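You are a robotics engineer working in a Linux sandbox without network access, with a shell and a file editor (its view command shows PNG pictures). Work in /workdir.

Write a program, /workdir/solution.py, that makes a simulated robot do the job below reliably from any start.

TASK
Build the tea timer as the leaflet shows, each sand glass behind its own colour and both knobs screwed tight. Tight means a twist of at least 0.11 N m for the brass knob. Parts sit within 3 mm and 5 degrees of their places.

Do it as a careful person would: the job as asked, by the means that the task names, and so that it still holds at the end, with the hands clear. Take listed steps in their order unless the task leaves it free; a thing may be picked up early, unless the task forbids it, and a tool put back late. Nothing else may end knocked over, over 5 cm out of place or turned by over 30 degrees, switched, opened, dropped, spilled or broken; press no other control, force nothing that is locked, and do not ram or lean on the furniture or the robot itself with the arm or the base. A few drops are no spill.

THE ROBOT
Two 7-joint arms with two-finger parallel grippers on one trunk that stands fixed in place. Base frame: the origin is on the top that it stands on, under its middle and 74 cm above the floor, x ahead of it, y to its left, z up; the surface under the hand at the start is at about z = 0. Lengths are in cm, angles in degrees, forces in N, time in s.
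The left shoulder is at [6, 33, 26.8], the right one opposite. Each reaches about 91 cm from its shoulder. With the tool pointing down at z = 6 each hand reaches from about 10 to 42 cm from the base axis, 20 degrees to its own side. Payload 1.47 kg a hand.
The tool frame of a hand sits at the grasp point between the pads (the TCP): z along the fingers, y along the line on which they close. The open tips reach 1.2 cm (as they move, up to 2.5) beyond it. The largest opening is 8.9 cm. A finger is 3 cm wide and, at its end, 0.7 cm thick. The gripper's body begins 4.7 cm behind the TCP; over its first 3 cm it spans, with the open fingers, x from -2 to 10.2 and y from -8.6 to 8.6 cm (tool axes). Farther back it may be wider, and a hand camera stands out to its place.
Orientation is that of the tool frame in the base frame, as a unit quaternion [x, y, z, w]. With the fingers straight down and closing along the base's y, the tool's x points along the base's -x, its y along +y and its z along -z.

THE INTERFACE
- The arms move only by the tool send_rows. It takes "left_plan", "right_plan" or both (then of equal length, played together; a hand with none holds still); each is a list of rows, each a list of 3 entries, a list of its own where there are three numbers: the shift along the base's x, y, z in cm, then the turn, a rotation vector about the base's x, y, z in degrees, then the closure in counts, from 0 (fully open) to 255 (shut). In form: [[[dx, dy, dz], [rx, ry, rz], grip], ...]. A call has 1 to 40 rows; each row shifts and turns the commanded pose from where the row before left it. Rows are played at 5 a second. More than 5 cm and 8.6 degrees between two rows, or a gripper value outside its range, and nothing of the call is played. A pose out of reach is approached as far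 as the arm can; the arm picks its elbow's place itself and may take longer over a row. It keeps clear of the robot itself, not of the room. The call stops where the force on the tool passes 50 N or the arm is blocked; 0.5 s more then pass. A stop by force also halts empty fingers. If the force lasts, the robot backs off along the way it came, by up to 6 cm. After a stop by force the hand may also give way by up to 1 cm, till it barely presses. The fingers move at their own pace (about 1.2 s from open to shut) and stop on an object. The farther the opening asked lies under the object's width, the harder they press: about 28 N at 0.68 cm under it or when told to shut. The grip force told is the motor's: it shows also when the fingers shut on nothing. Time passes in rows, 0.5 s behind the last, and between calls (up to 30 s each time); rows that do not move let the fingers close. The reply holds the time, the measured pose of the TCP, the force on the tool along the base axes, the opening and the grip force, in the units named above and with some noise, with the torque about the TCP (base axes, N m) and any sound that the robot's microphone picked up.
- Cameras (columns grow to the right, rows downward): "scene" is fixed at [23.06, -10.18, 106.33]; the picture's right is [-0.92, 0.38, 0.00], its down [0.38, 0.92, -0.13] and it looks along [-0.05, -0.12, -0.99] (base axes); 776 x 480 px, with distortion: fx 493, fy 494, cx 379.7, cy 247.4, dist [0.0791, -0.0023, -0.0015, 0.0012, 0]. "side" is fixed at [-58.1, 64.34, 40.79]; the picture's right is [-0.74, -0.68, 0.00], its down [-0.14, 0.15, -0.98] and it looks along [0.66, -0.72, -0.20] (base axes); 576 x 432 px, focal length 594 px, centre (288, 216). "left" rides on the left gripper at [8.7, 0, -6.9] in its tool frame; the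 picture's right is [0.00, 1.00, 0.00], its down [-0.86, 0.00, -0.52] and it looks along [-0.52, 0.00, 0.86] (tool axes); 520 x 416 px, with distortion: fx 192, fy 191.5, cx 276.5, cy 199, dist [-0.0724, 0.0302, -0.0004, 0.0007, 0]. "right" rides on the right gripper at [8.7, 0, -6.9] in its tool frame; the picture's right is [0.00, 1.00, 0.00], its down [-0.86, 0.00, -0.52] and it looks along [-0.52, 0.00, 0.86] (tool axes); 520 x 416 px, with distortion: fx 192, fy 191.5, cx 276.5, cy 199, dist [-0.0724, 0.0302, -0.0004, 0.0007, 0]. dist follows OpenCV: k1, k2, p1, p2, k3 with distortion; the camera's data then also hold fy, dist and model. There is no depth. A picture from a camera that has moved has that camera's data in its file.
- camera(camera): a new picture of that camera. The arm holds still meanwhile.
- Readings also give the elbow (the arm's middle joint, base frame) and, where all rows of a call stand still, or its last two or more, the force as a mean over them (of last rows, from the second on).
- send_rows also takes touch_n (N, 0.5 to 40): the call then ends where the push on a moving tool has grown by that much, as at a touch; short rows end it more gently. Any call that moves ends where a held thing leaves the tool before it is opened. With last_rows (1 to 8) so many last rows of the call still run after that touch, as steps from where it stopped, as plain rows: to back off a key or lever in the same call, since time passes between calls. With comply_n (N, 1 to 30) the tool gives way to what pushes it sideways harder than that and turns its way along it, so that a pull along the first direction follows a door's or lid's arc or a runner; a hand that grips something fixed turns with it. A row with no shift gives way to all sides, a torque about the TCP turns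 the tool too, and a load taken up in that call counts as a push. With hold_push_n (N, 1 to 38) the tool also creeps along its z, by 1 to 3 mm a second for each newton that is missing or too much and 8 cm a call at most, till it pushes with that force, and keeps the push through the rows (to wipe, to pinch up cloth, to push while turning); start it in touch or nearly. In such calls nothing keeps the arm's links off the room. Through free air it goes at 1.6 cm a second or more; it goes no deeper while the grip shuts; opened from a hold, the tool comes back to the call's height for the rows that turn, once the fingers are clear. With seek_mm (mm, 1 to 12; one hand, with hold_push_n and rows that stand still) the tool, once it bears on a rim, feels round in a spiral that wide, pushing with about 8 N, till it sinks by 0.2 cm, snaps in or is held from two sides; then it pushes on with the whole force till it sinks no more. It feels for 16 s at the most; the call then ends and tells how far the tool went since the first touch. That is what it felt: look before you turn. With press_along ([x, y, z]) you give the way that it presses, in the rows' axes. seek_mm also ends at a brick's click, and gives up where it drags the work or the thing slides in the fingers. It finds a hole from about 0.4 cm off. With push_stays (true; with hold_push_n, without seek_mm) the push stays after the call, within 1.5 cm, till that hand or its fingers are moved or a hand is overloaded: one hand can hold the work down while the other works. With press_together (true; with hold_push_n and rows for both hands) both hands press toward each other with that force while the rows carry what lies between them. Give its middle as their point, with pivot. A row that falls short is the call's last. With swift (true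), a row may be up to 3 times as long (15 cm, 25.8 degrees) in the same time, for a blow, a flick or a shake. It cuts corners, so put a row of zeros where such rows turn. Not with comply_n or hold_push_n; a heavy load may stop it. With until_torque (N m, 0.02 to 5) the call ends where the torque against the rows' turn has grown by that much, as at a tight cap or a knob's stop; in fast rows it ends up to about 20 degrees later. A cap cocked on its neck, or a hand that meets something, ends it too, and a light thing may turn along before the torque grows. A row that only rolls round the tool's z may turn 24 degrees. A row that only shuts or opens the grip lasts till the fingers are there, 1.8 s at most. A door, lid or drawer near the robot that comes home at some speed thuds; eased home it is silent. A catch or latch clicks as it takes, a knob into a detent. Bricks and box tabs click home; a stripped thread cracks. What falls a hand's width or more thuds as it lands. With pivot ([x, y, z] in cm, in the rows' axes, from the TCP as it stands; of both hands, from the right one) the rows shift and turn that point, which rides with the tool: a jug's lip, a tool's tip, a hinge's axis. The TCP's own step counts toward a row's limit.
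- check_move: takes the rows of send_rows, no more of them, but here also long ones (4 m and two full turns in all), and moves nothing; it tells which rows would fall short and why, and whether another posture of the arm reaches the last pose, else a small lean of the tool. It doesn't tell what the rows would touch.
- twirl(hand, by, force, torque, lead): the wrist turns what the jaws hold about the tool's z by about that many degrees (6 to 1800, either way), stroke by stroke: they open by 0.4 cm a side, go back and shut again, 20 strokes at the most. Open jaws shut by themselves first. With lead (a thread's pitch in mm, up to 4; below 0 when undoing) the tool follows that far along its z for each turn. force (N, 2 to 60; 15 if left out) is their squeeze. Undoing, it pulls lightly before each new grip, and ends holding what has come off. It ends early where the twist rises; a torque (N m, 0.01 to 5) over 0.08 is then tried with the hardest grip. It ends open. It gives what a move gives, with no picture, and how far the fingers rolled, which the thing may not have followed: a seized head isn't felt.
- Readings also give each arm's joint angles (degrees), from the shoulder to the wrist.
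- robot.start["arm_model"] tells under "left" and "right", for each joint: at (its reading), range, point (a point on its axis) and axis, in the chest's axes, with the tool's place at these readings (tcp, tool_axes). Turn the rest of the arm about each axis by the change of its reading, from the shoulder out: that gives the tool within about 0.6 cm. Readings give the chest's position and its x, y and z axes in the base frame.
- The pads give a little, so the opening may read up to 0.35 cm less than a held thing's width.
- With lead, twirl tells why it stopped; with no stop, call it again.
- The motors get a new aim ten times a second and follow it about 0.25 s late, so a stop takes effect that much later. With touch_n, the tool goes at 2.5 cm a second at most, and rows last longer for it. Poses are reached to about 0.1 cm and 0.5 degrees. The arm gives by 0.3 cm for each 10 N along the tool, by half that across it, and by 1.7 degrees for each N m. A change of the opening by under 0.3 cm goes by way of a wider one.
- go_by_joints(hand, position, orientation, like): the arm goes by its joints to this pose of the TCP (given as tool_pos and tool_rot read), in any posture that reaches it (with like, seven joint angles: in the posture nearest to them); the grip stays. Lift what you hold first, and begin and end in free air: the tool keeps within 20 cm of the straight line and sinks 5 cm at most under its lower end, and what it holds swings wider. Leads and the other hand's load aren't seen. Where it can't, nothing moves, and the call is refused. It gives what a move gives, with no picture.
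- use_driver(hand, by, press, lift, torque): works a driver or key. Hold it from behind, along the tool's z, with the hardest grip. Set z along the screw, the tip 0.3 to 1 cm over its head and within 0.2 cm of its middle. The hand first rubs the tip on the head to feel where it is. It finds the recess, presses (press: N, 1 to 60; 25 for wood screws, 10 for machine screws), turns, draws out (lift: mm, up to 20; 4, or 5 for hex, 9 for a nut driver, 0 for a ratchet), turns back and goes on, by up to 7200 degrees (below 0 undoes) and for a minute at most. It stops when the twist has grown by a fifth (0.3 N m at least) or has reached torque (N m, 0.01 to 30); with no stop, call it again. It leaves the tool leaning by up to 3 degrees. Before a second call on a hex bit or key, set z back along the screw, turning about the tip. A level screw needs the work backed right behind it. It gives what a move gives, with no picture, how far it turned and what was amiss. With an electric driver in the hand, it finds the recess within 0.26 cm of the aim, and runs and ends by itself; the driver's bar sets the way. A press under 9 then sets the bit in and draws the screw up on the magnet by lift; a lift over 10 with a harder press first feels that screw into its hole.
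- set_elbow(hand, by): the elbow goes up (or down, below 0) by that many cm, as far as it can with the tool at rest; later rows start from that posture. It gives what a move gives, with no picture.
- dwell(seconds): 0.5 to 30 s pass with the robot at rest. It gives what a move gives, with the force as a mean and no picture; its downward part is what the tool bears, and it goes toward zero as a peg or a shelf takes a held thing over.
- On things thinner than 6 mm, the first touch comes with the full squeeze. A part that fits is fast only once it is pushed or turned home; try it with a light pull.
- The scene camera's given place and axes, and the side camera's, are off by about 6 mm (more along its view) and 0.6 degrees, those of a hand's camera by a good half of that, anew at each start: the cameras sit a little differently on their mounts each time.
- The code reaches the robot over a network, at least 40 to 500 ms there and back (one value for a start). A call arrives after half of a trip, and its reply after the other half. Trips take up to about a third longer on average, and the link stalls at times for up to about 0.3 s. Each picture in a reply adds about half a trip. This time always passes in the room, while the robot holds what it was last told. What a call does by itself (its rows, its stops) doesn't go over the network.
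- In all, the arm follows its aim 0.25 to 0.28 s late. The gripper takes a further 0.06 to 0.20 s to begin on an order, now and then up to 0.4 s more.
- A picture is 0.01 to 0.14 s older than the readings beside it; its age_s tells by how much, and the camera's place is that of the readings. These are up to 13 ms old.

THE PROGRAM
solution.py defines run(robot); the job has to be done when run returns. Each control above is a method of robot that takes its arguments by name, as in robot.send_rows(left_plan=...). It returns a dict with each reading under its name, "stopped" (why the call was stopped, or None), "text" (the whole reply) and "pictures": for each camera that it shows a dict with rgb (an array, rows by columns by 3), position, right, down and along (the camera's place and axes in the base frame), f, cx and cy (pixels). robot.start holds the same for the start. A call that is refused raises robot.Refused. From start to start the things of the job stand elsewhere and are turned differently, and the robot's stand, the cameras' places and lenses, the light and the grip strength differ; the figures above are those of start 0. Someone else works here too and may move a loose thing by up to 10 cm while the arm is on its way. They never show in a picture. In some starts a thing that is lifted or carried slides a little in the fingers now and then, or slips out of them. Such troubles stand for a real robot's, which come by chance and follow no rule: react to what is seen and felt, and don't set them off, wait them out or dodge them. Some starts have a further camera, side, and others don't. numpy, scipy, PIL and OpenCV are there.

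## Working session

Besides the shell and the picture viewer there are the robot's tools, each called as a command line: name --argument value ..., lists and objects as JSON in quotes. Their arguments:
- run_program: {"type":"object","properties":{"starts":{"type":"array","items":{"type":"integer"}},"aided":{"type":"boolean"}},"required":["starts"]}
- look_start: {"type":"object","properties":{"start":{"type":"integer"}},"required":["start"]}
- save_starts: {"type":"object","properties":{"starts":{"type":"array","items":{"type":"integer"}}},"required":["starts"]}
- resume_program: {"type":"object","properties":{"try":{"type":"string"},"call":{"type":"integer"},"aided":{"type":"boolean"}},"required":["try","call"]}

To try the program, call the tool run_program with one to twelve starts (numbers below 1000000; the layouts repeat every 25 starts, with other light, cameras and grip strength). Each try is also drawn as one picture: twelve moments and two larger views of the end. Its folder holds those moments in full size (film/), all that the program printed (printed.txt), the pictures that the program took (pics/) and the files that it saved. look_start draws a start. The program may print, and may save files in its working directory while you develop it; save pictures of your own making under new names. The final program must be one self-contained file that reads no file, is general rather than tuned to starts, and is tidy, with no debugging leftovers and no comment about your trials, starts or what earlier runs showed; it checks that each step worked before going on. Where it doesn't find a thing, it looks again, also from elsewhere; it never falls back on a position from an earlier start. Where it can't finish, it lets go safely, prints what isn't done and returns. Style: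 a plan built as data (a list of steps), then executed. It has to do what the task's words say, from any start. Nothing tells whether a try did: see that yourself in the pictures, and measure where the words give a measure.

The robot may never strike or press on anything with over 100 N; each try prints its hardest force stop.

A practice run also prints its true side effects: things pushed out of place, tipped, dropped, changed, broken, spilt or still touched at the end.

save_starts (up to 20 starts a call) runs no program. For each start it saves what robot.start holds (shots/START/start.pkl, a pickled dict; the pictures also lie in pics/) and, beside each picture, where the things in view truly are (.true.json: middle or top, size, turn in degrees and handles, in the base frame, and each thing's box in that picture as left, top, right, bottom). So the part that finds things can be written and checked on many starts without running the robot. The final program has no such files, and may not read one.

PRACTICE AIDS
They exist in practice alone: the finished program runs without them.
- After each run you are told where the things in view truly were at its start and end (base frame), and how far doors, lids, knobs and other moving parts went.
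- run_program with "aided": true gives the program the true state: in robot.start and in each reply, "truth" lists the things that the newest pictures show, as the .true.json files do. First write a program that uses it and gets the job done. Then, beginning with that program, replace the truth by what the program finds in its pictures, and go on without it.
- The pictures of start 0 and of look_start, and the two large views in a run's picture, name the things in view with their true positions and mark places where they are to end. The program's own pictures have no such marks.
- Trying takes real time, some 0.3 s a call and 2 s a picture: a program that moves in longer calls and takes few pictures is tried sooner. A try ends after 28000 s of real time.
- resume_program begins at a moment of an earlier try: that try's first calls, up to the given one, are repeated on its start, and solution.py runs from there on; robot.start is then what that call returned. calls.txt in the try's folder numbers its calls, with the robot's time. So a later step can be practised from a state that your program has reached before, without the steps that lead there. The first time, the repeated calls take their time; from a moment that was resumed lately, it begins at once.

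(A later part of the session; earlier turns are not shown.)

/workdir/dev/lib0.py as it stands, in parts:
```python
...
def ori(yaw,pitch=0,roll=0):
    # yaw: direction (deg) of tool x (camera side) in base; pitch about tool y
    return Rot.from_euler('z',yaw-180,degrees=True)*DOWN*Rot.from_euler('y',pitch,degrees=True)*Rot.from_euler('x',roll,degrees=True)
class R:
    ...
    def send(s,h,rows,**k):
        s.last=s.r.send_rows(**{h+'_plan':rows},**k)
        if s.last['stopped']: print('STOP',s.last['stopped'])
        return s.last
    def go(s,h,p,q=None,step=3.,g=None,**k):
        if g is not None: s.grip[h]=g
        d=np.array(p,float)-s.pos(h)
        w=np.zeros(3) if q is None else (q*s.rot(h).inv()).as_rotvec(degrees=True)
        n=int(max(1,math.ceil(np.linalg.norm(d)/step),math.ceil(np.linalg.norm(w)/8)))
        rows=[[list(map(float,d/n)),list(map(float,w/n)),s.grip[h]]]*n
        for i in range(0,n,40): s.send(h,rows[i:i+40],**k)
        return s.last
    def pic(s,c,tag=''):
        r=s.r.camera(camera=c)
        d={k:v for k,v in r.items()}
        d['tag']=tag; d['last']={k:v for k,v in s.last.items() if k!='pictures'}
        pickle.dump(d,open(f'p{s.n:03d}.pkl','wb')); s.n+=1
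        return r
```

View /workdir/pics/a.png

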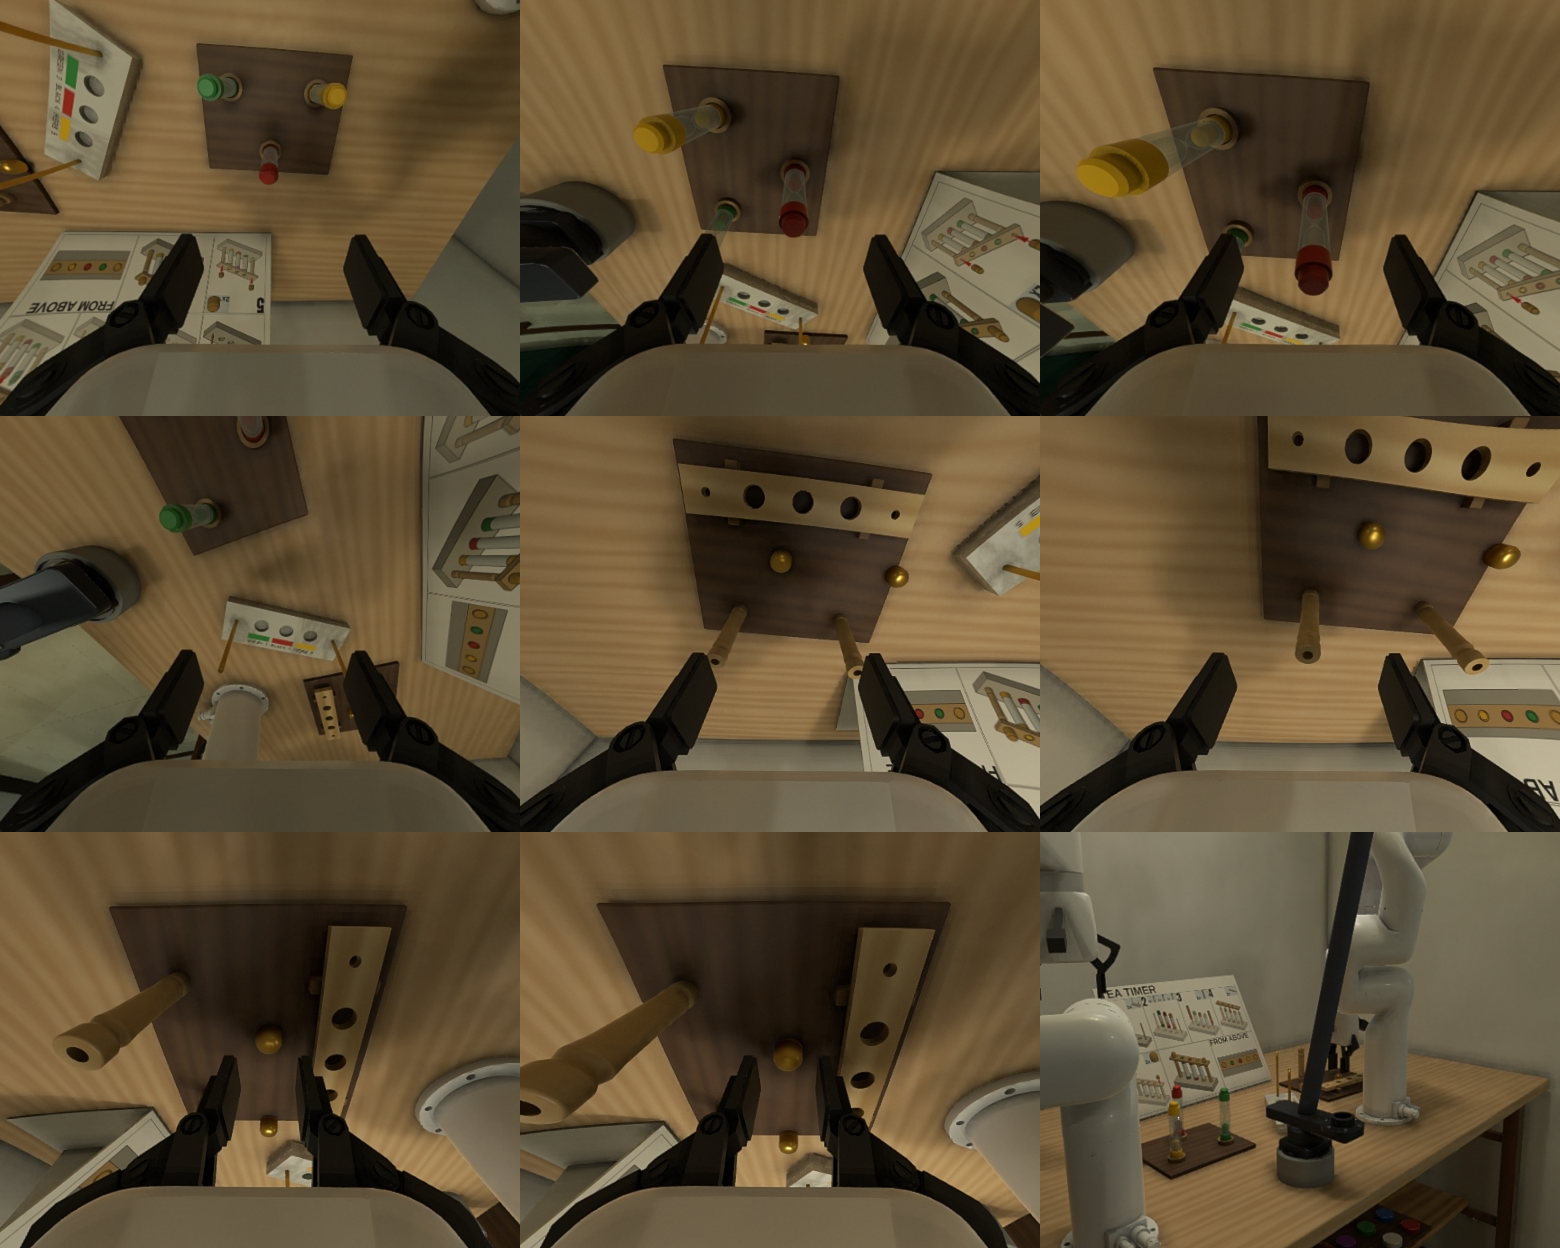

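```bash
cd /workdir; cat > dev/reach0.py <<'E'
import json,numpy as np
S={'L':np.array([6,33.]),'R':np.array([6,-33.])}
for s in range(25):
    T=json.load(open(f'shots/{s}/all.json'))
    g=lambda n:[t for t in T if t['name'].endswith(n)]
    b=g('timer base')[0]; a=np.radians(b['yaw']); u=np.array([np.cos(a),np.sin(a)]); v=np.array([-u[1],u[0]])
    c=np.array(b['centre'][:2])+0.8*v
    f=lambda p:'%2.0f/%2.0f'%tuple(np.linalg.norm(np.array(p[:2])-S[k]) for k in 'LR')
    print(s,'rods',f(c-8*u),f(c+8*u),'mid',f(c),'gl',*[f(t['centre']) for t in g('sand glass')],'sp',*[f(t['centre']) for t in g('spindle')],'bar',f(g('top bar')[0]['centre']),'kn',*[f(t['centre']) for t in g('knob')])
E
python3 dev/reach0.py; python3 - <<'E'
import pickle
for s in (1,2,7,12,20,26):
    p=pickle.load(open(f'/workdir/shots/{s}/start.pkl','rb'))
    for c in ('left','right','scene'):
        q=p['pictures'][c]; print(s,c,q['rgb'].shape,q['f'],q.get('fy'),q['cx'],q['cy'],q.get('dist'),q.get('model'))
    print(p['left_joint angles'],p['right_joint angles'])
E
```

```text
0 rods 47/23 60/25 mid 53/23 gl 34/37 34/45 25/48 sp 77/30 88/33 bar 78/20 kn 70/24 81/25
1 rods 47/23 60/26 mid 53/23 gl 34/39 35/47 25/49 sp 75/28 87/33 bar 80/20 kn 74/21 89/30
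2 rods 23/48 15/64 mid 18/56 gl 12/77 21/83 23/88 sp 33/41 44/30 bar 35/32 kn 33/37 49/20
3 rods 55/17 39/30 mid 47/23 gl 33/47 36/56 26/57 sp 72/30 83/32 bar 74/18 kn 58/35 79/26
4 rods 63/26 58/12 mid 60/19 gl 44/26 39/36 33/34 sp 73/25 84/29 bar 76/16 kn 74/20 98/38
5 rods 66/20 50/22 mid 58/19 gl 36/32 34/41 26/43 sp 83/27 93/32 bar 83/19 kn 79/22 91/28
6 rods 47/27 62/27 mid 54/26 gl 37/38 37/47 28/48 sp 74/25 85/29 bar 76/15 kn 75/21 80/23
7 rods 33/47 29/38 mid 30/42 gl 17/58 24/64 17/69 sp 61/32 71/27 bar 60/18 kn 59/27 65/25
8 rods 60/24 49/20 mid 54/21 gl 37/37 37/46 27/47 sp 77/28 89/34 bar 81/21 kn 72/20 85/28
9 rods 65/30 54/20 mid 59/24 gl 38/38 38/46 28/47 sp 75/27 86/31 bar 77/18 kn 73/22 82/27
10 rods 50/27 57/12 mid 53/19 gl 38/37 34/47 27/45 sp 71/25 82/28 bar 74/14 kn 72/19 89/31
11 rods 42/30 27/45 mid 34/38 gl 20/53 25/61 15/64 sp 57/30 68/25 bar 58/16 kn 59/23 64/21
12 rods 29/41 45/29 mid 37/35 gl 26/56 30/65 21/66 sp 61/33 72/33 bar 65/21 kn 62/27 68/28
13 rods 55/16 40/30 mid 47/22 gl 30/40 29/49 20/50 sp 71/24 82/27 bar 73/13 kn 72/18 81/22
14 rods 58/22 52/15 mid 55/17 gl 37/39 34/48 26/47 sp 78/28 89/32 bar 79/19 kn 72/23 81/26
15 rods 58/25 46/22 mid 52/22 gl 36/37 35/46 26/47 sp 73/22 85/31 bar 82/21 kn 64/22 84/26
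16 rods 58/26 49/19 mid 53/21 gl 34/37 33/46 24/47 sp 78/28 87/30 bar 76/16 kn 62/17 82/24
17 rods 65/31 53/22 mid 59/26 gl 30/40 35/45 25/51 sp 76/28 87/32 bar 79/19 kn 77/23 89/29
18 rods 29/46 42/30 mid 35/38 gl 16/57 24/61 18/68 sp 57/30 68/26 bar 59/16 kn 52/28 64/21
19 rods 33/46 35/33 mid 33/39 gl 18/57 24/64 16/68 sp 59/32 68/25 bar 56/19 kn 56/27 62/25
20 rods 41/31 57/25 mid 49/27 gl 33/44 37/52 27/55 sp 71/31 82/32 bar 72/19 kn 73/26 86/32
21 rods 51/19 60/28 mid 55/23 gl 34/40 36/48 26/50 sp 77/27 88/34 bar 82/21 kn 77/22 85/28
22 rods 39/30 27/46 mid 33/38 gl 21/57 25/66 15/67 sp 59/32 70/30 bar 61/19 kn 59/26 70/26
23 rods 45/24 60/23 mid 52/22 gl 33/39 33/47 24/49 sp 72/26 84/29 bar 75/16 kn 73/21 89/29
24 rods 32/40 47/26 mid 39/33 gl 27/52 33/59 25/63 sp 62/33 72/31 bar 62/20 kn 59/26 79/26
1 left (416, 520, 3) 192.0 191.5 276.5 199.0 [-0.0724  0.0302 -0.0004  0.0007  0.    ] radial
1 right (416, 520, 3) 192.0 191.5 276.5 199.0 [-0.0724  0.0302 -0.0004  0.0007  0.    ] radial
1 scene (480, 776, 3) 581.4 582.6 379.7 247.4 [ 0.0791 -0.0023 -0.0015  0.0012  0.    ] radial
[35.2, 15.4, 9.0, 98.2, -2.6, 66.6, -135.1] [-87.2, -15.3, -1.4, 120.0, -0.4, 75.3, 91.5]
2 left (416, 520, 3) 192.0 191.5 276.5 199.0 [-0.0724  0.0302 -0.0004  0.0007  0.    ] radial
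2 right (416, 520, 3) 192.0 191.5 276.5 199.0 [-0.0724  0.0302 -0.0004  0.0007  0.    ] radial
2 scene (480, 776, 3) 287.9 288.5 379.7 247.4 [ 0.0791 -0.0023 -0.0015  0.0012  0.    ] radial
[-87.4, -14.7, -1.2, 125.1, -0.3, 69.6, 91.5] [30.7, 10.4, 10.9, 84.2, -2.0, 85.5, -138.4]
7 left (416, 520, 3) 192.0 191.5 276.5 199.0 [-0.0724  0.0302 -0.0004  0.0007  0.    ] radial
7 right (416, 520, 3) 192.0 191.5 276.5 199.0 [-0.0724  0.0302 -0.0004  0.0007  0.    ] radial
7 scene (480, 776, 3) 547.3 548.4 379.7 247.4 [ 0.0791 -0.0023 -0.0015  0.0012  0.    ] radial
[32.4, -9.8, 7.0, 110.0, 1.2, 79.7, -140.9] [71.7, -50.4, -38.6, 125.9, -29.0, 96.5, -138.9]
12 left (416, 520, 3) 192.0 191.5 276.5 199.0 [-0.0724  0.0302 -0.0004  0.0007  0.    ] radial
12 right (416, 520, 3) 192.0 191.5 276.5 199.0 [-0.0724  0.0302 -0.0004  0.0007  0.    ] radial
12 scene (480, 776, 3) 504.1 505.2 379.7 247.4 [ 0.0791 -0.0023 -0.0015  0.0012  0.    ] radial
[27.6, 2.8, 8.1, 94.3, -0.4, 82.9, -144.2] [-54.6, -46.6, 31.3, 128.1, 22.2, 93.7, 149.6]
20 left (416, 520, 3) 192.0 191.5 276.5 199.0 [-0.0724  0.0302 -0.0004  0.0007  0.    ] radial
20 right (416, 520, 3) 192.0 191.5 276.5 199.0 [-0.0724  0.0302 -0.0004  0.0007  0.    ] radial
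20 scene (480, 776, 3) 543.0 544.1 379.7 247.4 [ 0.0791 -0.0023 -0.0015  0.0012  0.    ] radial
[29.9, 12.9, 13.5, 96.4, -3.2, 71.0, -135.8] [-60.9, -32.4, 32.4, 123.8, 16.7, 84.6, 145.6]
26 left (416, 520, 3) 192.0 191.5 276.5 199.0 [-0.0724  0.0302 -0.0004  0.0007  0.    ] radial
26 right (416, 520, 3) 192.0 191.5 276.5 199.0 [-0.0724  0.0302 -0.0004  0.0007  0.    ] radial
26 scene (480, 776, 3) 576.4 577.6 379.7 247.4 [ 0.0791 -0.0023 -0.0015  0.0012  0.    ] radial
[35.0, 11.8, 7.3, 95.8, -1.6, 72.5, -137.5] [-89.8, -14.5, 0.9, 126.2, 0.2, 68.3, 91.0]
```

```bash
cd /workdir; cat > dev/zero.py <<'E'
import pickle,numpy as np
from scipy.spatial.transform import Rotation as Rot
np.set_printoptions(precision=3,suppress=True,linewidth=150)
for s,h in ((0,'left'),(0,'right'),(7,'right')):
    m=pickle.load(open(f'shots/{s}/start.pkl','rb'))['arm_model'][h]
    P=np.array(m['point']+[m['tcp']]);A=np.array(m['axis']+m['tool_axes'])
    for i in range(7):
        R=Rot.from_rotvec(-A[i]/np.linalg.norm(A[i])*np.radians(m['at'][i]))
        P[i+1:]=P[i]+R.apply(P[i+1:]-P[i]);A[i+1:]=R.apply(A[i+1:])
    print(s,h);print(np.hstack([P[:7],A[:7]]));print(P[7],A[7:].ravel())
E
python3 dev/zero.py; python3 -c "import cv2,scipy,numpy;print(cv2.__version__,scipy.__version__,numpy.__version__)"; python3 --version; pip list 2>/dev/null | head -40
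```

```text
0 left
[[ 6.    33.     0.     0.     0.    -1.   ]
 [ 6.    33.     0.     0.     1.     0.   ]
 [ 5.998 32.998 29.298 -0.    -0.    -1.   ]
 [11.248 32.994 29.306  0.     1.     0.   ]
 [ 3.505 32.998 63.564 -0.     0.    -1.   ]
 [ 3.505 32.998 63.564  0.     1.     0.   ]
 [-4.088 33.001 73.266 -0.     0.    -1.   ]]
[-4.087 32.997 88.246] [-1.  0.  0. -0. -1. -0.  0. -0.  1.]
0 right
[[  6.    -33.      0.      0.      0.      1.   ]
 [  6.    -33.      0.      0.      1.      0.   ]
 [  6.002 -33.     29.304   0.      0.      1.   ]
 [ 11.253 -32.998  29.302   0.      1.      0.   ]
 [  3.511 -33.003  63.549   0.     -0.      1.   ]
 [  3.511 -33.003  63.549   0.      1.      0.   ]
 [ -4.096 -33.     73.251   0.     -0.      1.   ]]
[ -4.094 -33.003  88.231] [-1.  0.  0. -0. -1. -0.  0. -0.  1.]
7 right
[[  6.    -33.      0.      0.      0.      1.   ]
 [  6.    -33.      0.      0.      1.      0.   ]
 [  6.001 -32.997  29.301  -0.      0.      1.   ]
 [ 11.251 -32.993  29.3     0.      1.     -0.   ]
 [  3.5   -32.997  63.544   0.      0.      1.   ]
 [  3.5   -32.997  63.544  -0.      1.     -0.   ]
 [ -4.106 -32.989  73.248   0.      0.      1.   ]]
[ -4.1   -32.983  88.228] [-1. -0.  0.  0. -1.  0.  0.  0.  1.]
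4.12.0 1.16.1 2.3.5
Python 3.13.15
```

```bash
cd /workdir; cat > dev/kin.py <<'E'
import numpy as np
SHOULDER={'left':np.array([6,33,26.8]),'right':np.array([6,-33,26.8])}
SIGN={'left':np.array([-1,1,-1,1,-1,1,-1.]),'right':np.ones(7)}
LO=np.array([-175,-116,-175,-3,-175,-95,-175.]);HI=np.array([175,118,175,181,175,178,175.])
UPPER=np.array([5.25,0,29.3]);FORE=np.array([-7.75,0,34.25]);HANDV=np.array([-7.6,0,24.68])
def rz(a):
    a=np.radians(np.asarray(a,float));c,s=np.cos(a),np.sin(a);M=np.zeros(a.shape+(3,3))
    M[...,0,0]=c;M[...,1,1]=c;M[...,0,1]=-s;M[...,1,0]=s;M[...,2,2]=1;return M
def ry(a):
    a=np.radians(np.asarray(a,float));c,s=np.cos(a),np.sin(a);M=np.zeros(a.shape+(3,3))
    M[...,0,0]=c;M[...,2,2]=c;M[...,0,2]=s;M[...,2,0]=-s;M[...,1,1]=1;return M
def wrap(a): return (np.asarray(a)+180)%360-180
def fk(h,q):
    q=np.asarray(q,float)*SIGN[h];F=[rz(q[...,0])]
    for i in range(1,7): F.append(F[-1]@(ry if i%2 else rz)(q[...,i]))
    E=SHOULDER[h]+F[2]@UPPER;W=E+F[3]@FORE;T=W+F[5]@HANDV
    return T,F[6]@rz(180),F,E,W
def ik(h,p,R,q7=np.arange(-174,175,3.)):
    R6=R@rz(-180-q7);W=p-R6@HANDV
    s=np.einsum('nji,nj->ni',R6,SHOULDER[h]-W);d2=(s**2).sum(1)
    l1,l2=np.linalg.norm(UPPER),np.linalg.norm(FORE)
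    c=(d2-l1*l1-l2*l2)/(2*l1*l2);ok=abs(c)<1
    q4=np.degrees(np.arccos(np.clip(c,-1,1))+np.arctan2(5.25,29.3)+np.arctan2(7.75,34.25))
    s4=-(FORE+ry(-q4)@UPPER);sn=-s[:,1]/np.where(abs(s4[:,0])<1e-6,1e-6,s4[:,0]);ok&=abs(sn)<=1
    out=[]
    for flip in (0,1):
        q5=np.degrees(np.arcsin(np.clip(sn,-1,1)));q5=wrap(180-q5) if flip else q5
        q6=np.degrees(np.arctan2(s4[:,0]*np.cos(np.radians(q5)),s4[:,2])-np.arctan2(s[:,0],s[:,2]));q6=wrap(q6)
        R3=R6@ry(-q6)@rz(-q5)@ry(-q4)
        q2=np.degrees(np.arccos(np.clip(R3[:,2,2],-1,1)));q1=np.degrees(np.arctan2(R3[:,1,2],R3[:,0,2]));q3=np.degrees(np.arctan2(R3[:,2,1],-R3[:,2,0]))
        out.append(np.stack([q1,q2,q3,q4,q5,q6,q7],1)[ok]);out.append(np.stack([wrap(q1+180),-q2,wrap(q3+180),q4,q5,q6,q7],1)[ok])
    Q=np.vstack(out)*SIGN[h]
    return Q[((Q>LO)&(Q<HI)).all(1)]
def down(yaw): return rz(yaw-180)@np.diag([-1,1,-1.])
E
python3 - <<'E'
import sys;sys.path.insert(0,'/workdir/dev')
from kin import *
np.set_printoptions(precision=1,suppress=True,linewidth=150)
print(fk('left',[175.6, -83.3, -67.1, 117.7, -73.5, 106.5, -175.2])[0],[23.84, -8.53, 19.63])
print(fk('right',[-36.4, -23.1, 10.4, 171.2, 8.4, 32.1, 62.2])[0],[28.49, -44.95, 6.01])
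for p in ([15,-24.5,12.5],[18,-38.7,2.6]):
    Q=ik('right',np.array(p),down(0),np.arange(-170,175,20.));print(p);print(Q[(abs(Q[:,1])<75)&(abs(Q[:,2])<90)])
E
```

```text
[23.8 -8.6 19.7] [23.84, -8.53, 19.63]
[ 28.5 -44.9   6. ] [28.49, -44.95, 6.01]
[15, -24.5, 12.5]
[[   1.6  -36.7   25.5  164.7 -160.6  -50.9 -170. ]
 [  25.8  -31.7   11.1  163.6 -172.2  -47.9 -150. ]
 [  77.4  -34.6  -21.   164.2  164.5  -49.6 -110. ]
 [  99.3  -42.4  -33.1  166.   153.2  -54.5  -90. ]
 [ 118.5  -54.7  -41.8  168.5  142.6  -63.5  -70. ]
 [ 136.2  -72.5  -47.7  171.8  133.9  -78.1  -50. ]
 [ -37.8  -60.    44.1  169.6 -139.4  -67.8  150. ]
 [ -19.3  -46.    36.3  166.8 -149.5  -57.1  170. ]]
[18, -38.7, 2.6]
[[  32.1  -12.7  -45.3  168.3  155.9  -22.6 -170. ]
 [  47.4  -19.4  -54.5  170.8  141.7  -25.9 -150. ]
 [  59.3  -30.3  -61.7  174.2  126.2  -33.4 -130. ]
 [  71.7  -57.1  -74.8  178.5  106.1  -57.5 -110. ]
 [-115.5  -38.7   66.2  176.1 -118.1  -40.4   70. ]
 [-103.8  -23.6   57.6  172.2 -134.8  -28.5   90. ]
 [ -90.7  -15.5   50.1  169.3 -149.5  -23.8  110. ]
 [ -70.8  -10.2   36.8  167.4 -163.3  -21.6  130. ]
 [   6.1   -8.5  -26.1  166.8  169.6  -21.1  170. ]]
```

```bash
cd /workdir; cat >> dev/lib0.py <<'E'
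    def st(s,h,tag=''):
        L=s.last; extra=[l for l in L['text'].split('\n') if not l.startswith(('left_','right_','time_s','chest','left joints allow','right joints allow'))]
        print(tag,'t',L['time_s'],L[h+'_tool_pos'],'q',L[h+'_joint angles'],'F',L[h+'_contact_force'],'M',L[h+'_moment'],'gap',L[h+'_finger_gap'],L[h+'_grip_force'],extra)
    def gj(s,h,p,R,like=None):
        try:
            k={} if like is None else {'like':[float(x) for x in like]}
            s.last=s.r.go_by_joints(hand=h,position=[float(x) for x in p],orientation=[float(x) for x in Rot.from_matrix(R).as_quat()],**k)
            return True
        except s.r.Refused as e:
            print('REFUSED',e); return False
E
cat dev/lib0.py dev/kin.py > solution.py; cat >> solution.py <<'E'
np.set_printoptions(precision=1,suppress=True,linewidth=150)
def best(h,p,R,ref):
    Q=ik(h,np.array(p,float),R); w=np.array([0,1,1,0,1,0,0])
    return Q[np.argmin((((Q-ref)*w)**2).sum(1))]
def run(robot):
    r=R(robot); h='right'
    def J(p,yaw,ref):
        q=best(h,p,down(yaw),ref); print('want',p,yaw,q); r.gj(h,p,down(yaw),q); r.st(h,'gj')
    J([30,-45,30],180,[0,0,0,0,0,0,0])
    J([30,-45,30],0,[0,0,0,0,0,0,0])
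    print(robot.check_move(right_plan=[[[-15,20.4,-10],[0,0,0],0]])['text'])
    J([22,-35,28],90,[0,0,0,0,160,0,0]); r.pic('scene'); r.pic('side')
    J([15,-24.6,26],0,[0,0,0,0,160,0,0])
    r.go(h,[15,-24.6,20],g=170); r.st(h)
    r.go(h,[15,-24.6,13]); r.st(h); r.pic('scene'); r.pic('side');r.pic(h)
    r.go(h,[15,-24.6,13],ori(45)); r.st(h)
    r.go(h,[15,-24.6,13],ori(90)); r.st(h);r.pic(h)
    for a in (30,60,90,120,-120,-150,-180): print(a,robot.check_move(right_plan=[[[0,0,0],[0,0,a],170]])['text'])
    r.send(h,[[[0,0,0],[0,0,0],170]]*20); r.st(h)
    r.go(h,[15,-24.6,25],ori(90)); r.st(h)
    J([18.8,-41.9,20],-89,[0,0,0,0,160,0,0])
    r.go(h,[18.8,-41.9,10],g=110); r.st(h);r.pic(h)
    r.go(h,[18.8,-41.9,4],g=110); r.st(h);r.pic(h); r.pic('scene'); r.pic('side')
    for d in ([-1,3,0],[-1,6,0],[-2,6,0],[-3,6,0]): print(d,robot.check_move(right_plan=[[d,[0,0,0],110]])['text'])
    r.go(h,[18.8,-41.9,20],g=110); r.st(h)
    r.go(h,[30,-30,20],g=110); r.st(h)
    r.go(h,[30,-10,20],g=110); r.st(h)
E
```

```text
(no output)
```

run_program --starts '[4]' --aided true

```text
start 4: the program ran to its end; ended at 39 s after 38 calls; force stops 0; side effects: none; picture: runs/004_start4/film.png
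truly, at the start (base frame, cm): timer base middle [23.0, -23.9, 6.3], turned 179.0 degrees; green sand glass middle [17.8, -9.6, 6.0], turned -158.0 degrees; red sand glass middle [23.1, -1.5, 6.0], turned -158.0 degrees; yellow sand glass middle [13.6, 0.5, 6.0], turned -158.0 degrees; top bar middle [18.8, -41.9, 2.5], turned -89.0 degrees; spindle middle [30.7, -35.7, 5.2], turned -179.0 degrees; spindle middle [30.8, -47.7, 5.2], turned -179.0 degrees; brass knob middle [25.2, -38.3, 1.9], turned -179.0 degrees; brass knob middle [29.9, -62.0, 1.0], turned -170.0 degrees; tea timer leaflet middle [49.7, -32.5, 13.3], turned -84.0 degrees; sand glass board middle [18.9, -3.2, 0.9], turned -68.0 degrees; spindle board middle [24.8, -41.8, 1.5], turned -89.0 degrees
truly, at the end (base frame, cm): timer base middle [22.9, -24.0, 6.3], turned 179.0 degrees; green sand glass middle [17.8, -9.6, 6.0], turned -158.0 degrees; red sand glass middle [23.1, -1.5, 6.0], turned -158.0 degrees; yellow sand glass middle [13.6, 0.5, 6.0], turned -158.0 degrees; top bar middle [18.8, -41.9, 2.5], turned -89.0 degrees; spindle middle [30.7, -35.7, 5.2], turned -179.0 degrees; spindle middle [30.8, -47.7, 5.2], turned -179.0 degrees; brass knob middle [25.2, -38.3, 1.9], turned -179.0 degrees; brass knob middle [29.9, -62.0, 1.0], turned -170.0 degrees; sand glass board middle [18.9, -3.2, 0.9], turned -68.0 degrees; tea timer leaflet middle [49.7, -32.5, 13.3], turned -84.0 degrees; spindle board middle [24.8, -41.8, 1.5], turned -89.0 degrees
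s; no clear posture reaches the last pose from here; it does with the tool turned by [-20.0, 22.0, 0.0] degrees about the base axes)
-180 right hand would fall short: row 1 (row 1: the arm would meet the robot's body; short by 0.0 cm and 148.0 degrees; no clear posture reaches the last pose from here; it does with the tool turned by [-15.0, -3.0, 0.0] degrees about the base axes)
 t 25.9 [14.93, -24.54, 12.98] q [68.4, -33.7, -14.9, 163.5, 168.8, -49.8, -128.6] F [0.7, -0.2, 0.2] M [0.0, 0.03, -0.01] gap 2.98 0.0 []
 t 26.6 [14.93, -24.54, 12.98] q [68.4, -33.7, -14.9, 163.5, 168.8, -49.8, -128.6] F [0.7, -0.5, 0.5] M [-0.01, -0.04, -0.01] gap 2.98 0.0 ["right hand out of reach, approached as far as the arm can: row 1 (row 1: the arm would meet the robot's body; short by 1.2 cm and 8.0 degrees)"]
want [18.8, -41.9, 20] -89 [ -21.1  -31.3   -8.6  150.1  174.9  -61.  -117. ]
gj t 29.0 [18.78, -41.95, 20.01] q [-16.5, -31.7, -11.7, 150.1, 173.1, -61.3, -114.4] F [0.2, 0.0, -0.5] M [0.04, 0.02, 0.02] gap 2.98 0.0 []
 t 30.5 [18.76, -41.88, 9.98] q [-13.8, -19.9, -16.2, 159.7, 171.7, -39.9, -113.9] F [1.0, -1.0, 0.0] M [-0.02, 0.0, -0.03] gap 5.07 0.2 []
 t 31.6 [18.75, -41.97, 4.02] q [-11.2, -7.2, -21.4, 161.9, 174.1, -25.1, -118.2] F [-0.3, -0.7, 0.4] M [0.01, 0.03, 0.0] gap 5.07 0.0 []
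[-1, 3, 0] right hand would fall short: row 1 (row 1: the arm would meet the robot's body; short by 0.7 cm and 0.0 degrees; no clear posture reaches the last pose from here; it does with the tool turned by [0.0, 15.0, 0.0] degrees about the base axes)
[-1, 6, 0] right hand would fall short: row 1 (row 1: the arm would meet the robot's body; short by 3.6 cm and 0.0 degrees; no clear posture reaches the last pose from here)
[-2, 6, 0] right hand would fall short: row 1 (row 1: the arm would meet the robot's body; short by 3.8 cm and 0.0 degrees; no clear posture reaches the last pose from here)
[-3, 6, 0] right hand would fall short: row 1 (row 1: the arm would meet the robot's body; short by 4.2 cm and 0.0 degrees; no clear posture reaches the last pose from here)
 t 33.9 [18.93, -41.77, 19.99] q [-16.0, -31.7, -11.6, 150.2, 173.2, -61.2, -113.7] F [0.4, 0.1, 1.0] M [0.01, -0.01, 0.01] gap 5.07 0.0 []
 t 35.7 [29.97, -30.07, 20.03] q [26.7, -13.3, -16.7, 135.1, 175.6, -57.8, -78.3] F [-0.1, -0.4, -0.1] M [-0.03, 0.03, 0.03] gap 5.07 0.0 []
 t 39.1 [29.84, -10.05, 20.02] q [151.5, -32.9, -84.6, 119.9, 144.3, -68.1, -8.1] F [0.3, 0.3, -0.2] M [0.02, -0.03, 0.01] gap 5.07 0.1 []
```

```bash
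cd /workdir/runs/004_start4; head -18 printed.txt | cut -c1-330;python3 - <<'E'
import pickle,glob,cv2,numpy as np
P=[pickle.load(open(f,'rb')) for f in sorted(glob.glob('p*.pkl'))]
ims=[list(p['pictures'].values())[0]['rgb'][:,:,::-1] for p in P]
f=lambda i:cv2.resize(i,(int(i.shape[1]*416/i.shape[0]),416))
cv2.imwrite('/workdir/pics/a.png',np.vstack([np.hstack([f(ims[i]) for i in r]) for r in ((2,3,4),(8,9,7))]))
E
```

```text
want [30, -45, 30] 180 [-27.4 -42.2   0.6 140.6   0.4  81.6 153. ]
gj t 2.1 [29.98, -44.99, 30.03] q [-29.1, -42.5, 1.7, 140.8, 1.3, 81.5, 152.1] F [0.2, 0.1, -0.7] M [-0.04, 0.02, 0.04] gap 8.89 0.0 []
want [30, -45, 30] 0 [-27.4 -42.2   0.6 140.6   0.4  81.6 -27. ]
gj t 6.3 [30.02, -45.02, 29.98] q [-27.1, -42.1, 0.3, 140.6, 0.3, 81.5, -26.8] F [0.3, 0.1, -0.5] M [-0.01, -0.02, 0.0] gap 8.89 0.0 []
every row is in reach
want [22, -35, 28] 90 [  9.3 -33.3  -9.2 138.1 174.8 -74.9  93. ]
gj t 11.2 [21.97, -34.97, 27.99] q [7.9, -33.4, -8.3, 138.2, 175.3, -74.8, 92.2] F [0.0, -0.4, 0.2] M [0.0, -0.01, -0.02] gap 8.89 0.1 []
want [15, -24.6, 26] 0 [  62.   -41.8   -8.8  146.5  174.   -75.  -123. ]
gj t 16.3 [15.03, -24.59, 25.99] q [64.1, -42.1, -9.9, 146.6, 173.3, -75.1, -121.6] F [-0.2, 0.3, -0.5] M [-0.01, -0.03, -0.01] gap 8.89 0.0 []
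 t 17.8 [14.99, -24.66, 19.97] q [64.4, -40.3, -11.6, 155.4, 172.0, -64.5, -121.0] F [-0.1, 0.2, -0.2] M [0.02, 0.0, -0.02] gap 2.95 0.1 []
 t 18.9 [14.91, -24.6, 12.98] q [65.3, -33.3, -14.0, 163.4, 170.3, -49.6, -120.2] F [1.2, 0.4, -0.2] M [0.0, -0.02, 0.01] gap 2.98 0.0 []
 t 20.1 [14.92, -24.54, 12.98] q [68.4, -33.7, -15.0, 163.5, 168.8, -49.8, -128.7] F [0.3, -0.2, 0.0] M [0.01, 0.02, 0.01] gap 2.98 0.0 ["right hand out of reach, approached as far as the arm can: row 2 (row 2: the arm would meet the robot's body; short by 0.0 cm and 3.0 degrees)"]
 t 20.9 [14.93, -24.54, 12.98] q [68.4, -33.7, -14.9, 163.5, 168.8, -49.8, -128.6] F [0.0, -0.3, -0.2] M [-0.04, -0.02, 0.0] gap 2.98 0.0 ["right hand out of reach, approached as far as the arm can: row 1 (row 1: the arm would meet the robot's body; short by 0.0 cm and 8.0 degrees)"]
30 right hand would fall short: row 1 (row 1: the arm would meet the robot's body; short by 0.0 cm and 29.0 degrees; no clear posture reaches the last pose from here; it does with the tool turned by [11.0, 10.0, 0.0] degrees about the base axes)
60 right hand would fall short: row 1 (row 1: the arm would meet the robot's body; short by 0.0 cm and 54.0 degrees; no clear posture reaches the last pose from here; it does with the tool turned by [5.0, 14.0, 0.0] degrees about the base axes)
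90 right hand would fall short: row 1 (row 1: the arm would meet the robot's body; short by 0.0 cm and 85.0 degrees; another posture of the arm reaches the last pose)
120 right hand would fall short: row 1 (row 1: the arm would meet the robot's body; short by 0.0 cm and 114.0 degrees; no clear posture reaches the last pose from here; it does with the tool turned by [-10.0, 11.0, 0.0] degrees about the base axes)
-120 right hand would fall short: row 1 (row 1: the arm would meet the robot's body; short by 0.0 cm and 88.0 degrees; no clear posture reaches the last pose from here; it does with the tool turned by [-7.0, 13.0, 0.0] degrees about the base axes)
```

View /workdir/pics/a.png

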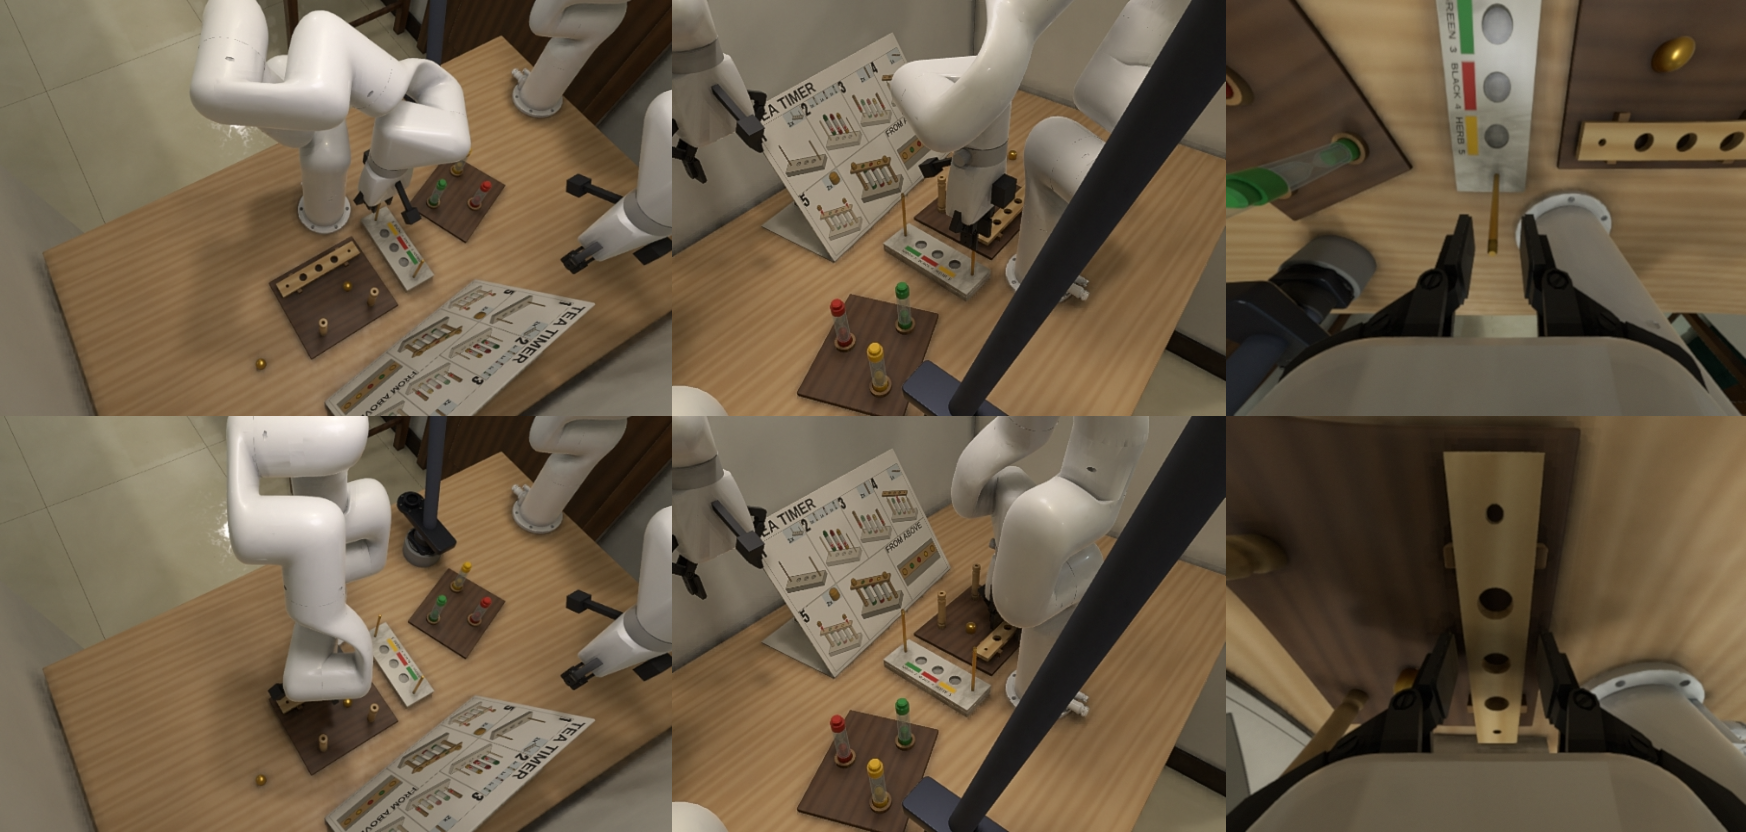

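```bash
cd /workdir; cat dev/lib0.py dev/kin.py > solution.py; cat >> solution.py <<'E'
def best(h,p,R,ref=0):
    Q=ik(h,np.array(p,float),R); w=np.array([0,0.5,1,0,1,0,0])
    return Q[np.argmin((((Q-ref)*w)**2).sum(1))]
def run(robot):
    r=R(robot)
    def J(h,p,yaw,pitch=0,tag='base'):
        M=down(yaw)@ry(pitch)
        if r.gj(h,p,M,best(h,p,M)) and tag: r.pic(h,tag)
    h='left'
    J(h,[35,10,25],170,tag=None)
    r.send(h,[[[0,0,0],[0,0,0],150]]); r.grip[h]=150
    J(h,[30,11,22],200,tag='glass'); J(h,[30,11,16],270,tag='glass'); J(h,[30,11,16],330,tag='glass');J(h,[30,11,16],30,tag='glass');J(h,[30,11,16],90,tag='glass')
    J(h,[30,22,16],90,-30,tag='glass');J(h,[30,24,8],90,-30,tag='glass');J(h,[30,22,20],90,0,tag=None)
    for yaw in (90,25,-35,-65,-110,-155): J(h,[23,-13,17],yaw)
    J(h,[23,-13,27],-155);J(h,[23,-13,27],-65)
    J(h,[30,30,27],0,tag=None)
    h='right'
    J(h,[32,-37,25],150,tag='sb')
    r.send(h,[[[0,0,0],[0,0,0],150]]); r.grip[h]=150
    for yaw in (150,90,30,-30,-90,-150): J(h,[31,-37,14],yaw,tag='sb')
    J(h,[33,-49,13],-90,-30,tag='sb');J(h,[34,-49,7],-90,-30,tag='sb');J(h,[34,-53,4],-90,-30,tag='sb');J(h,[33,-49,20],-90,0,tag=None)
    J(h,[23,-13,27],-65);J(h,[23,-13,27],115)
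    for yaw in (205,160,115,70,25,-20,-65,-110): J(h,[23,-13,17],yaw)
    J(h,[30,-10,17],25);J(h,[31,-9.5,10],25,-25);J(h,[32,-9,5],25,-25);J(h,[30,-10,20],25,0,None)
    for g in (0,100,150,200,220,255):
        r.send(h,[[[0,0,0],[0,0,0],g]]); r.pic(h,'fing'); r.st(h,g)
E
```

```text
(no output)
```

run_program --starts '[20]' --aided true

```text
start 20: the program ran to its end; ended at 111 s after 95 calls; force stops 0; side effects: none; picture: runs/005_start20/film.png
truly, at the start (base frame, cm): timer base middle [22.9, -13.0, 6.3], turned -65.0 degrees; green sand glass middle [25.5, 6.6, 6.0], turned 166.0 degrees; red sand glass middle [34.6, 10.1, 6.0], turned 166.0 degrees; yellow sand glass middle [28.2, 17.3, 6.0], turned 166.0 degrees; top bar middle [25.0, -36.5, 2.5], turned -90.0 degrees; spindle middle [37.0, -30.5, 5.2], turned -180.0 degrees; spindle middle [37.0, -42.5, 5.2], turned -180.0 degrees; brass knob middle [32.4, -35.0, 1.9], turned 86.0 degrees; brass knob middle [34.4, -48.7, 1.0], turned 114.0 degrees; tea timer leaflet middle [52.4, -21.7, 13.3], turned -90.0 degrees; sand glass board middle [30.2, 11.1, 0.9], turned -104.0 degrees; spindle board middle [31.0, -36.5, 1.5], turned -90.0 degrees
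truly, at the end (base frame, cm): timer base middle [22.9, -13.0, 6.3], turned -65.0 degrees; green sand glass middle [25.5, 6.6, 6.0], turned 166.0 degrees; red sand glass middle [34.6, 10.1, 6.0], turned 166.0 degrees; yellow sand glass middle [28.2, 17.3, 6.0], turned 166.0 degrees; top bar middle [25.0, -36.5, 2.5], turned -90.0 degrees; spindle middle [37.0, -30.5, 5.2], turned -180.0 degrees; spindle middle [37.0, -42.5, 5.2], turned -180.0 degrees; brass knob middle [32.4, -35.0, 1.9], turned 86.0 degrees; brass knob middle [34.4, -48.7, 1.0], turned 114.0 degrees; tea timer leaflet middle [52.4, -21.7, 13.3], turned -90.0 degrees; sand glass board middle [30.2, 11.1, 0.9], turned -104.0 degrees; spindle board middle [31.0, -36.5, 1.5], turned -90.0 degrees
0 t 103.2 [29.96, -10.0, 20.01] q [42.0, -25.2, 1.7, 145.9, 0.9, 59.4, 17.8] F [0.8, -0.9, -0.2] M [-0.01, 0.01, 0.04] gap 8.85 0.1 []
100 t 104.9 [29.96, -10.0, 20.0] q [42.0, -25.2, 1.7, 145.9, 0.9, 59.4, 17.8] F [0.1, -0.1, 0.2] M [-0.02, 0.0, -0.01] gap 5.4 0.1 []
150 t 106.4 [29.96, -9.99, 20.0] q [42.0, -25.2, 1.7, 145.9, 0.9, 59.4, 17.8] F [0.2, 0.2, 0.2] M [0.01, -0.01, 0.0] gap 3.65 0.1 []
200 t 107.9 [29.96, -9.99, 20.0] q [42.0, -25.2, 1.7, 145.9, 0.9, 59.3, 17.8] F [-0.9, -1.4, 0.0] M [0.01, 0.01, 0.01] gap 1.88 0.1 []
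220 t 109.2 [29.96, -9.99, 20.0] q [42.0, -25.2, 1.7, 145.9, 0.9, 59.3, 17.8] F [0.5, -1.4, 0.6] M [0.01, -0.03, -0.03] gap 1.21 0.1 []
255 t 110.7 [29.96, -9.99, 19.99] q [42.0, -25.2, 1.7, 145.9, 0.9, 59.3, 17.8] F [-0.1, -0.3, 0.2] M [0.04, -0.01, -0.01] gap 0.0 19.8 []
```

```bash
cd /workdir/runs/005_start20; grep REF printed.txt; python3 - <<'E'
import pickle,glob,cv2,numpy as np
P=[pickle.load(open(f,'rb')) for f in sorted(glob.glob('p*.pkl'))]
print([(i,p['tag']) for i,p in enumerate(P)])
ims=[list(p['pictures'].values())[0]['rgb'][:,:,::-1] for p in P]
cv2.imwrite('/workdir/pics/a.png',np.vstack([np.hstack([ims[i][:340] for i in r]) for r in ((5,6,8),(10,23,24),(31,36,37))]))
E
```

```text
[(0, 'glass'), (1, 'glass'), (2, 'glass'), (3, 'glass'), (4, 'glass'), (5, 'glass'), (6, 'glass'), (7, 'base'), (8, 'base'), (9, 'base'), (10, 'base'), (11, 'base'), (12, 'base'), (13, 'base'), (14, 'base'), (15, 'sb'), (16, 'sb'), (17, 'sb'), (18, 'sb'), (19, 'sb'), (20, 'sb'), (21, 'sb'), (22, 'sb'), (23, 'sb'), (24, 'sb'), (25, 'base'), (26, 'base'), (27, 'base'), (28, 'base'), (29, 'base'), (30, 'base'), (31, 'base'), (32, 'base'), (33, 'base'), (34, 'base'), (35, 'base'), (36, 'base'), (37, 'base'), (38, 'fing'), (39, 'fing'), (40, 'fing'), (41, 'fing'), (42, 'fing'), (43, 'fing')]
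```

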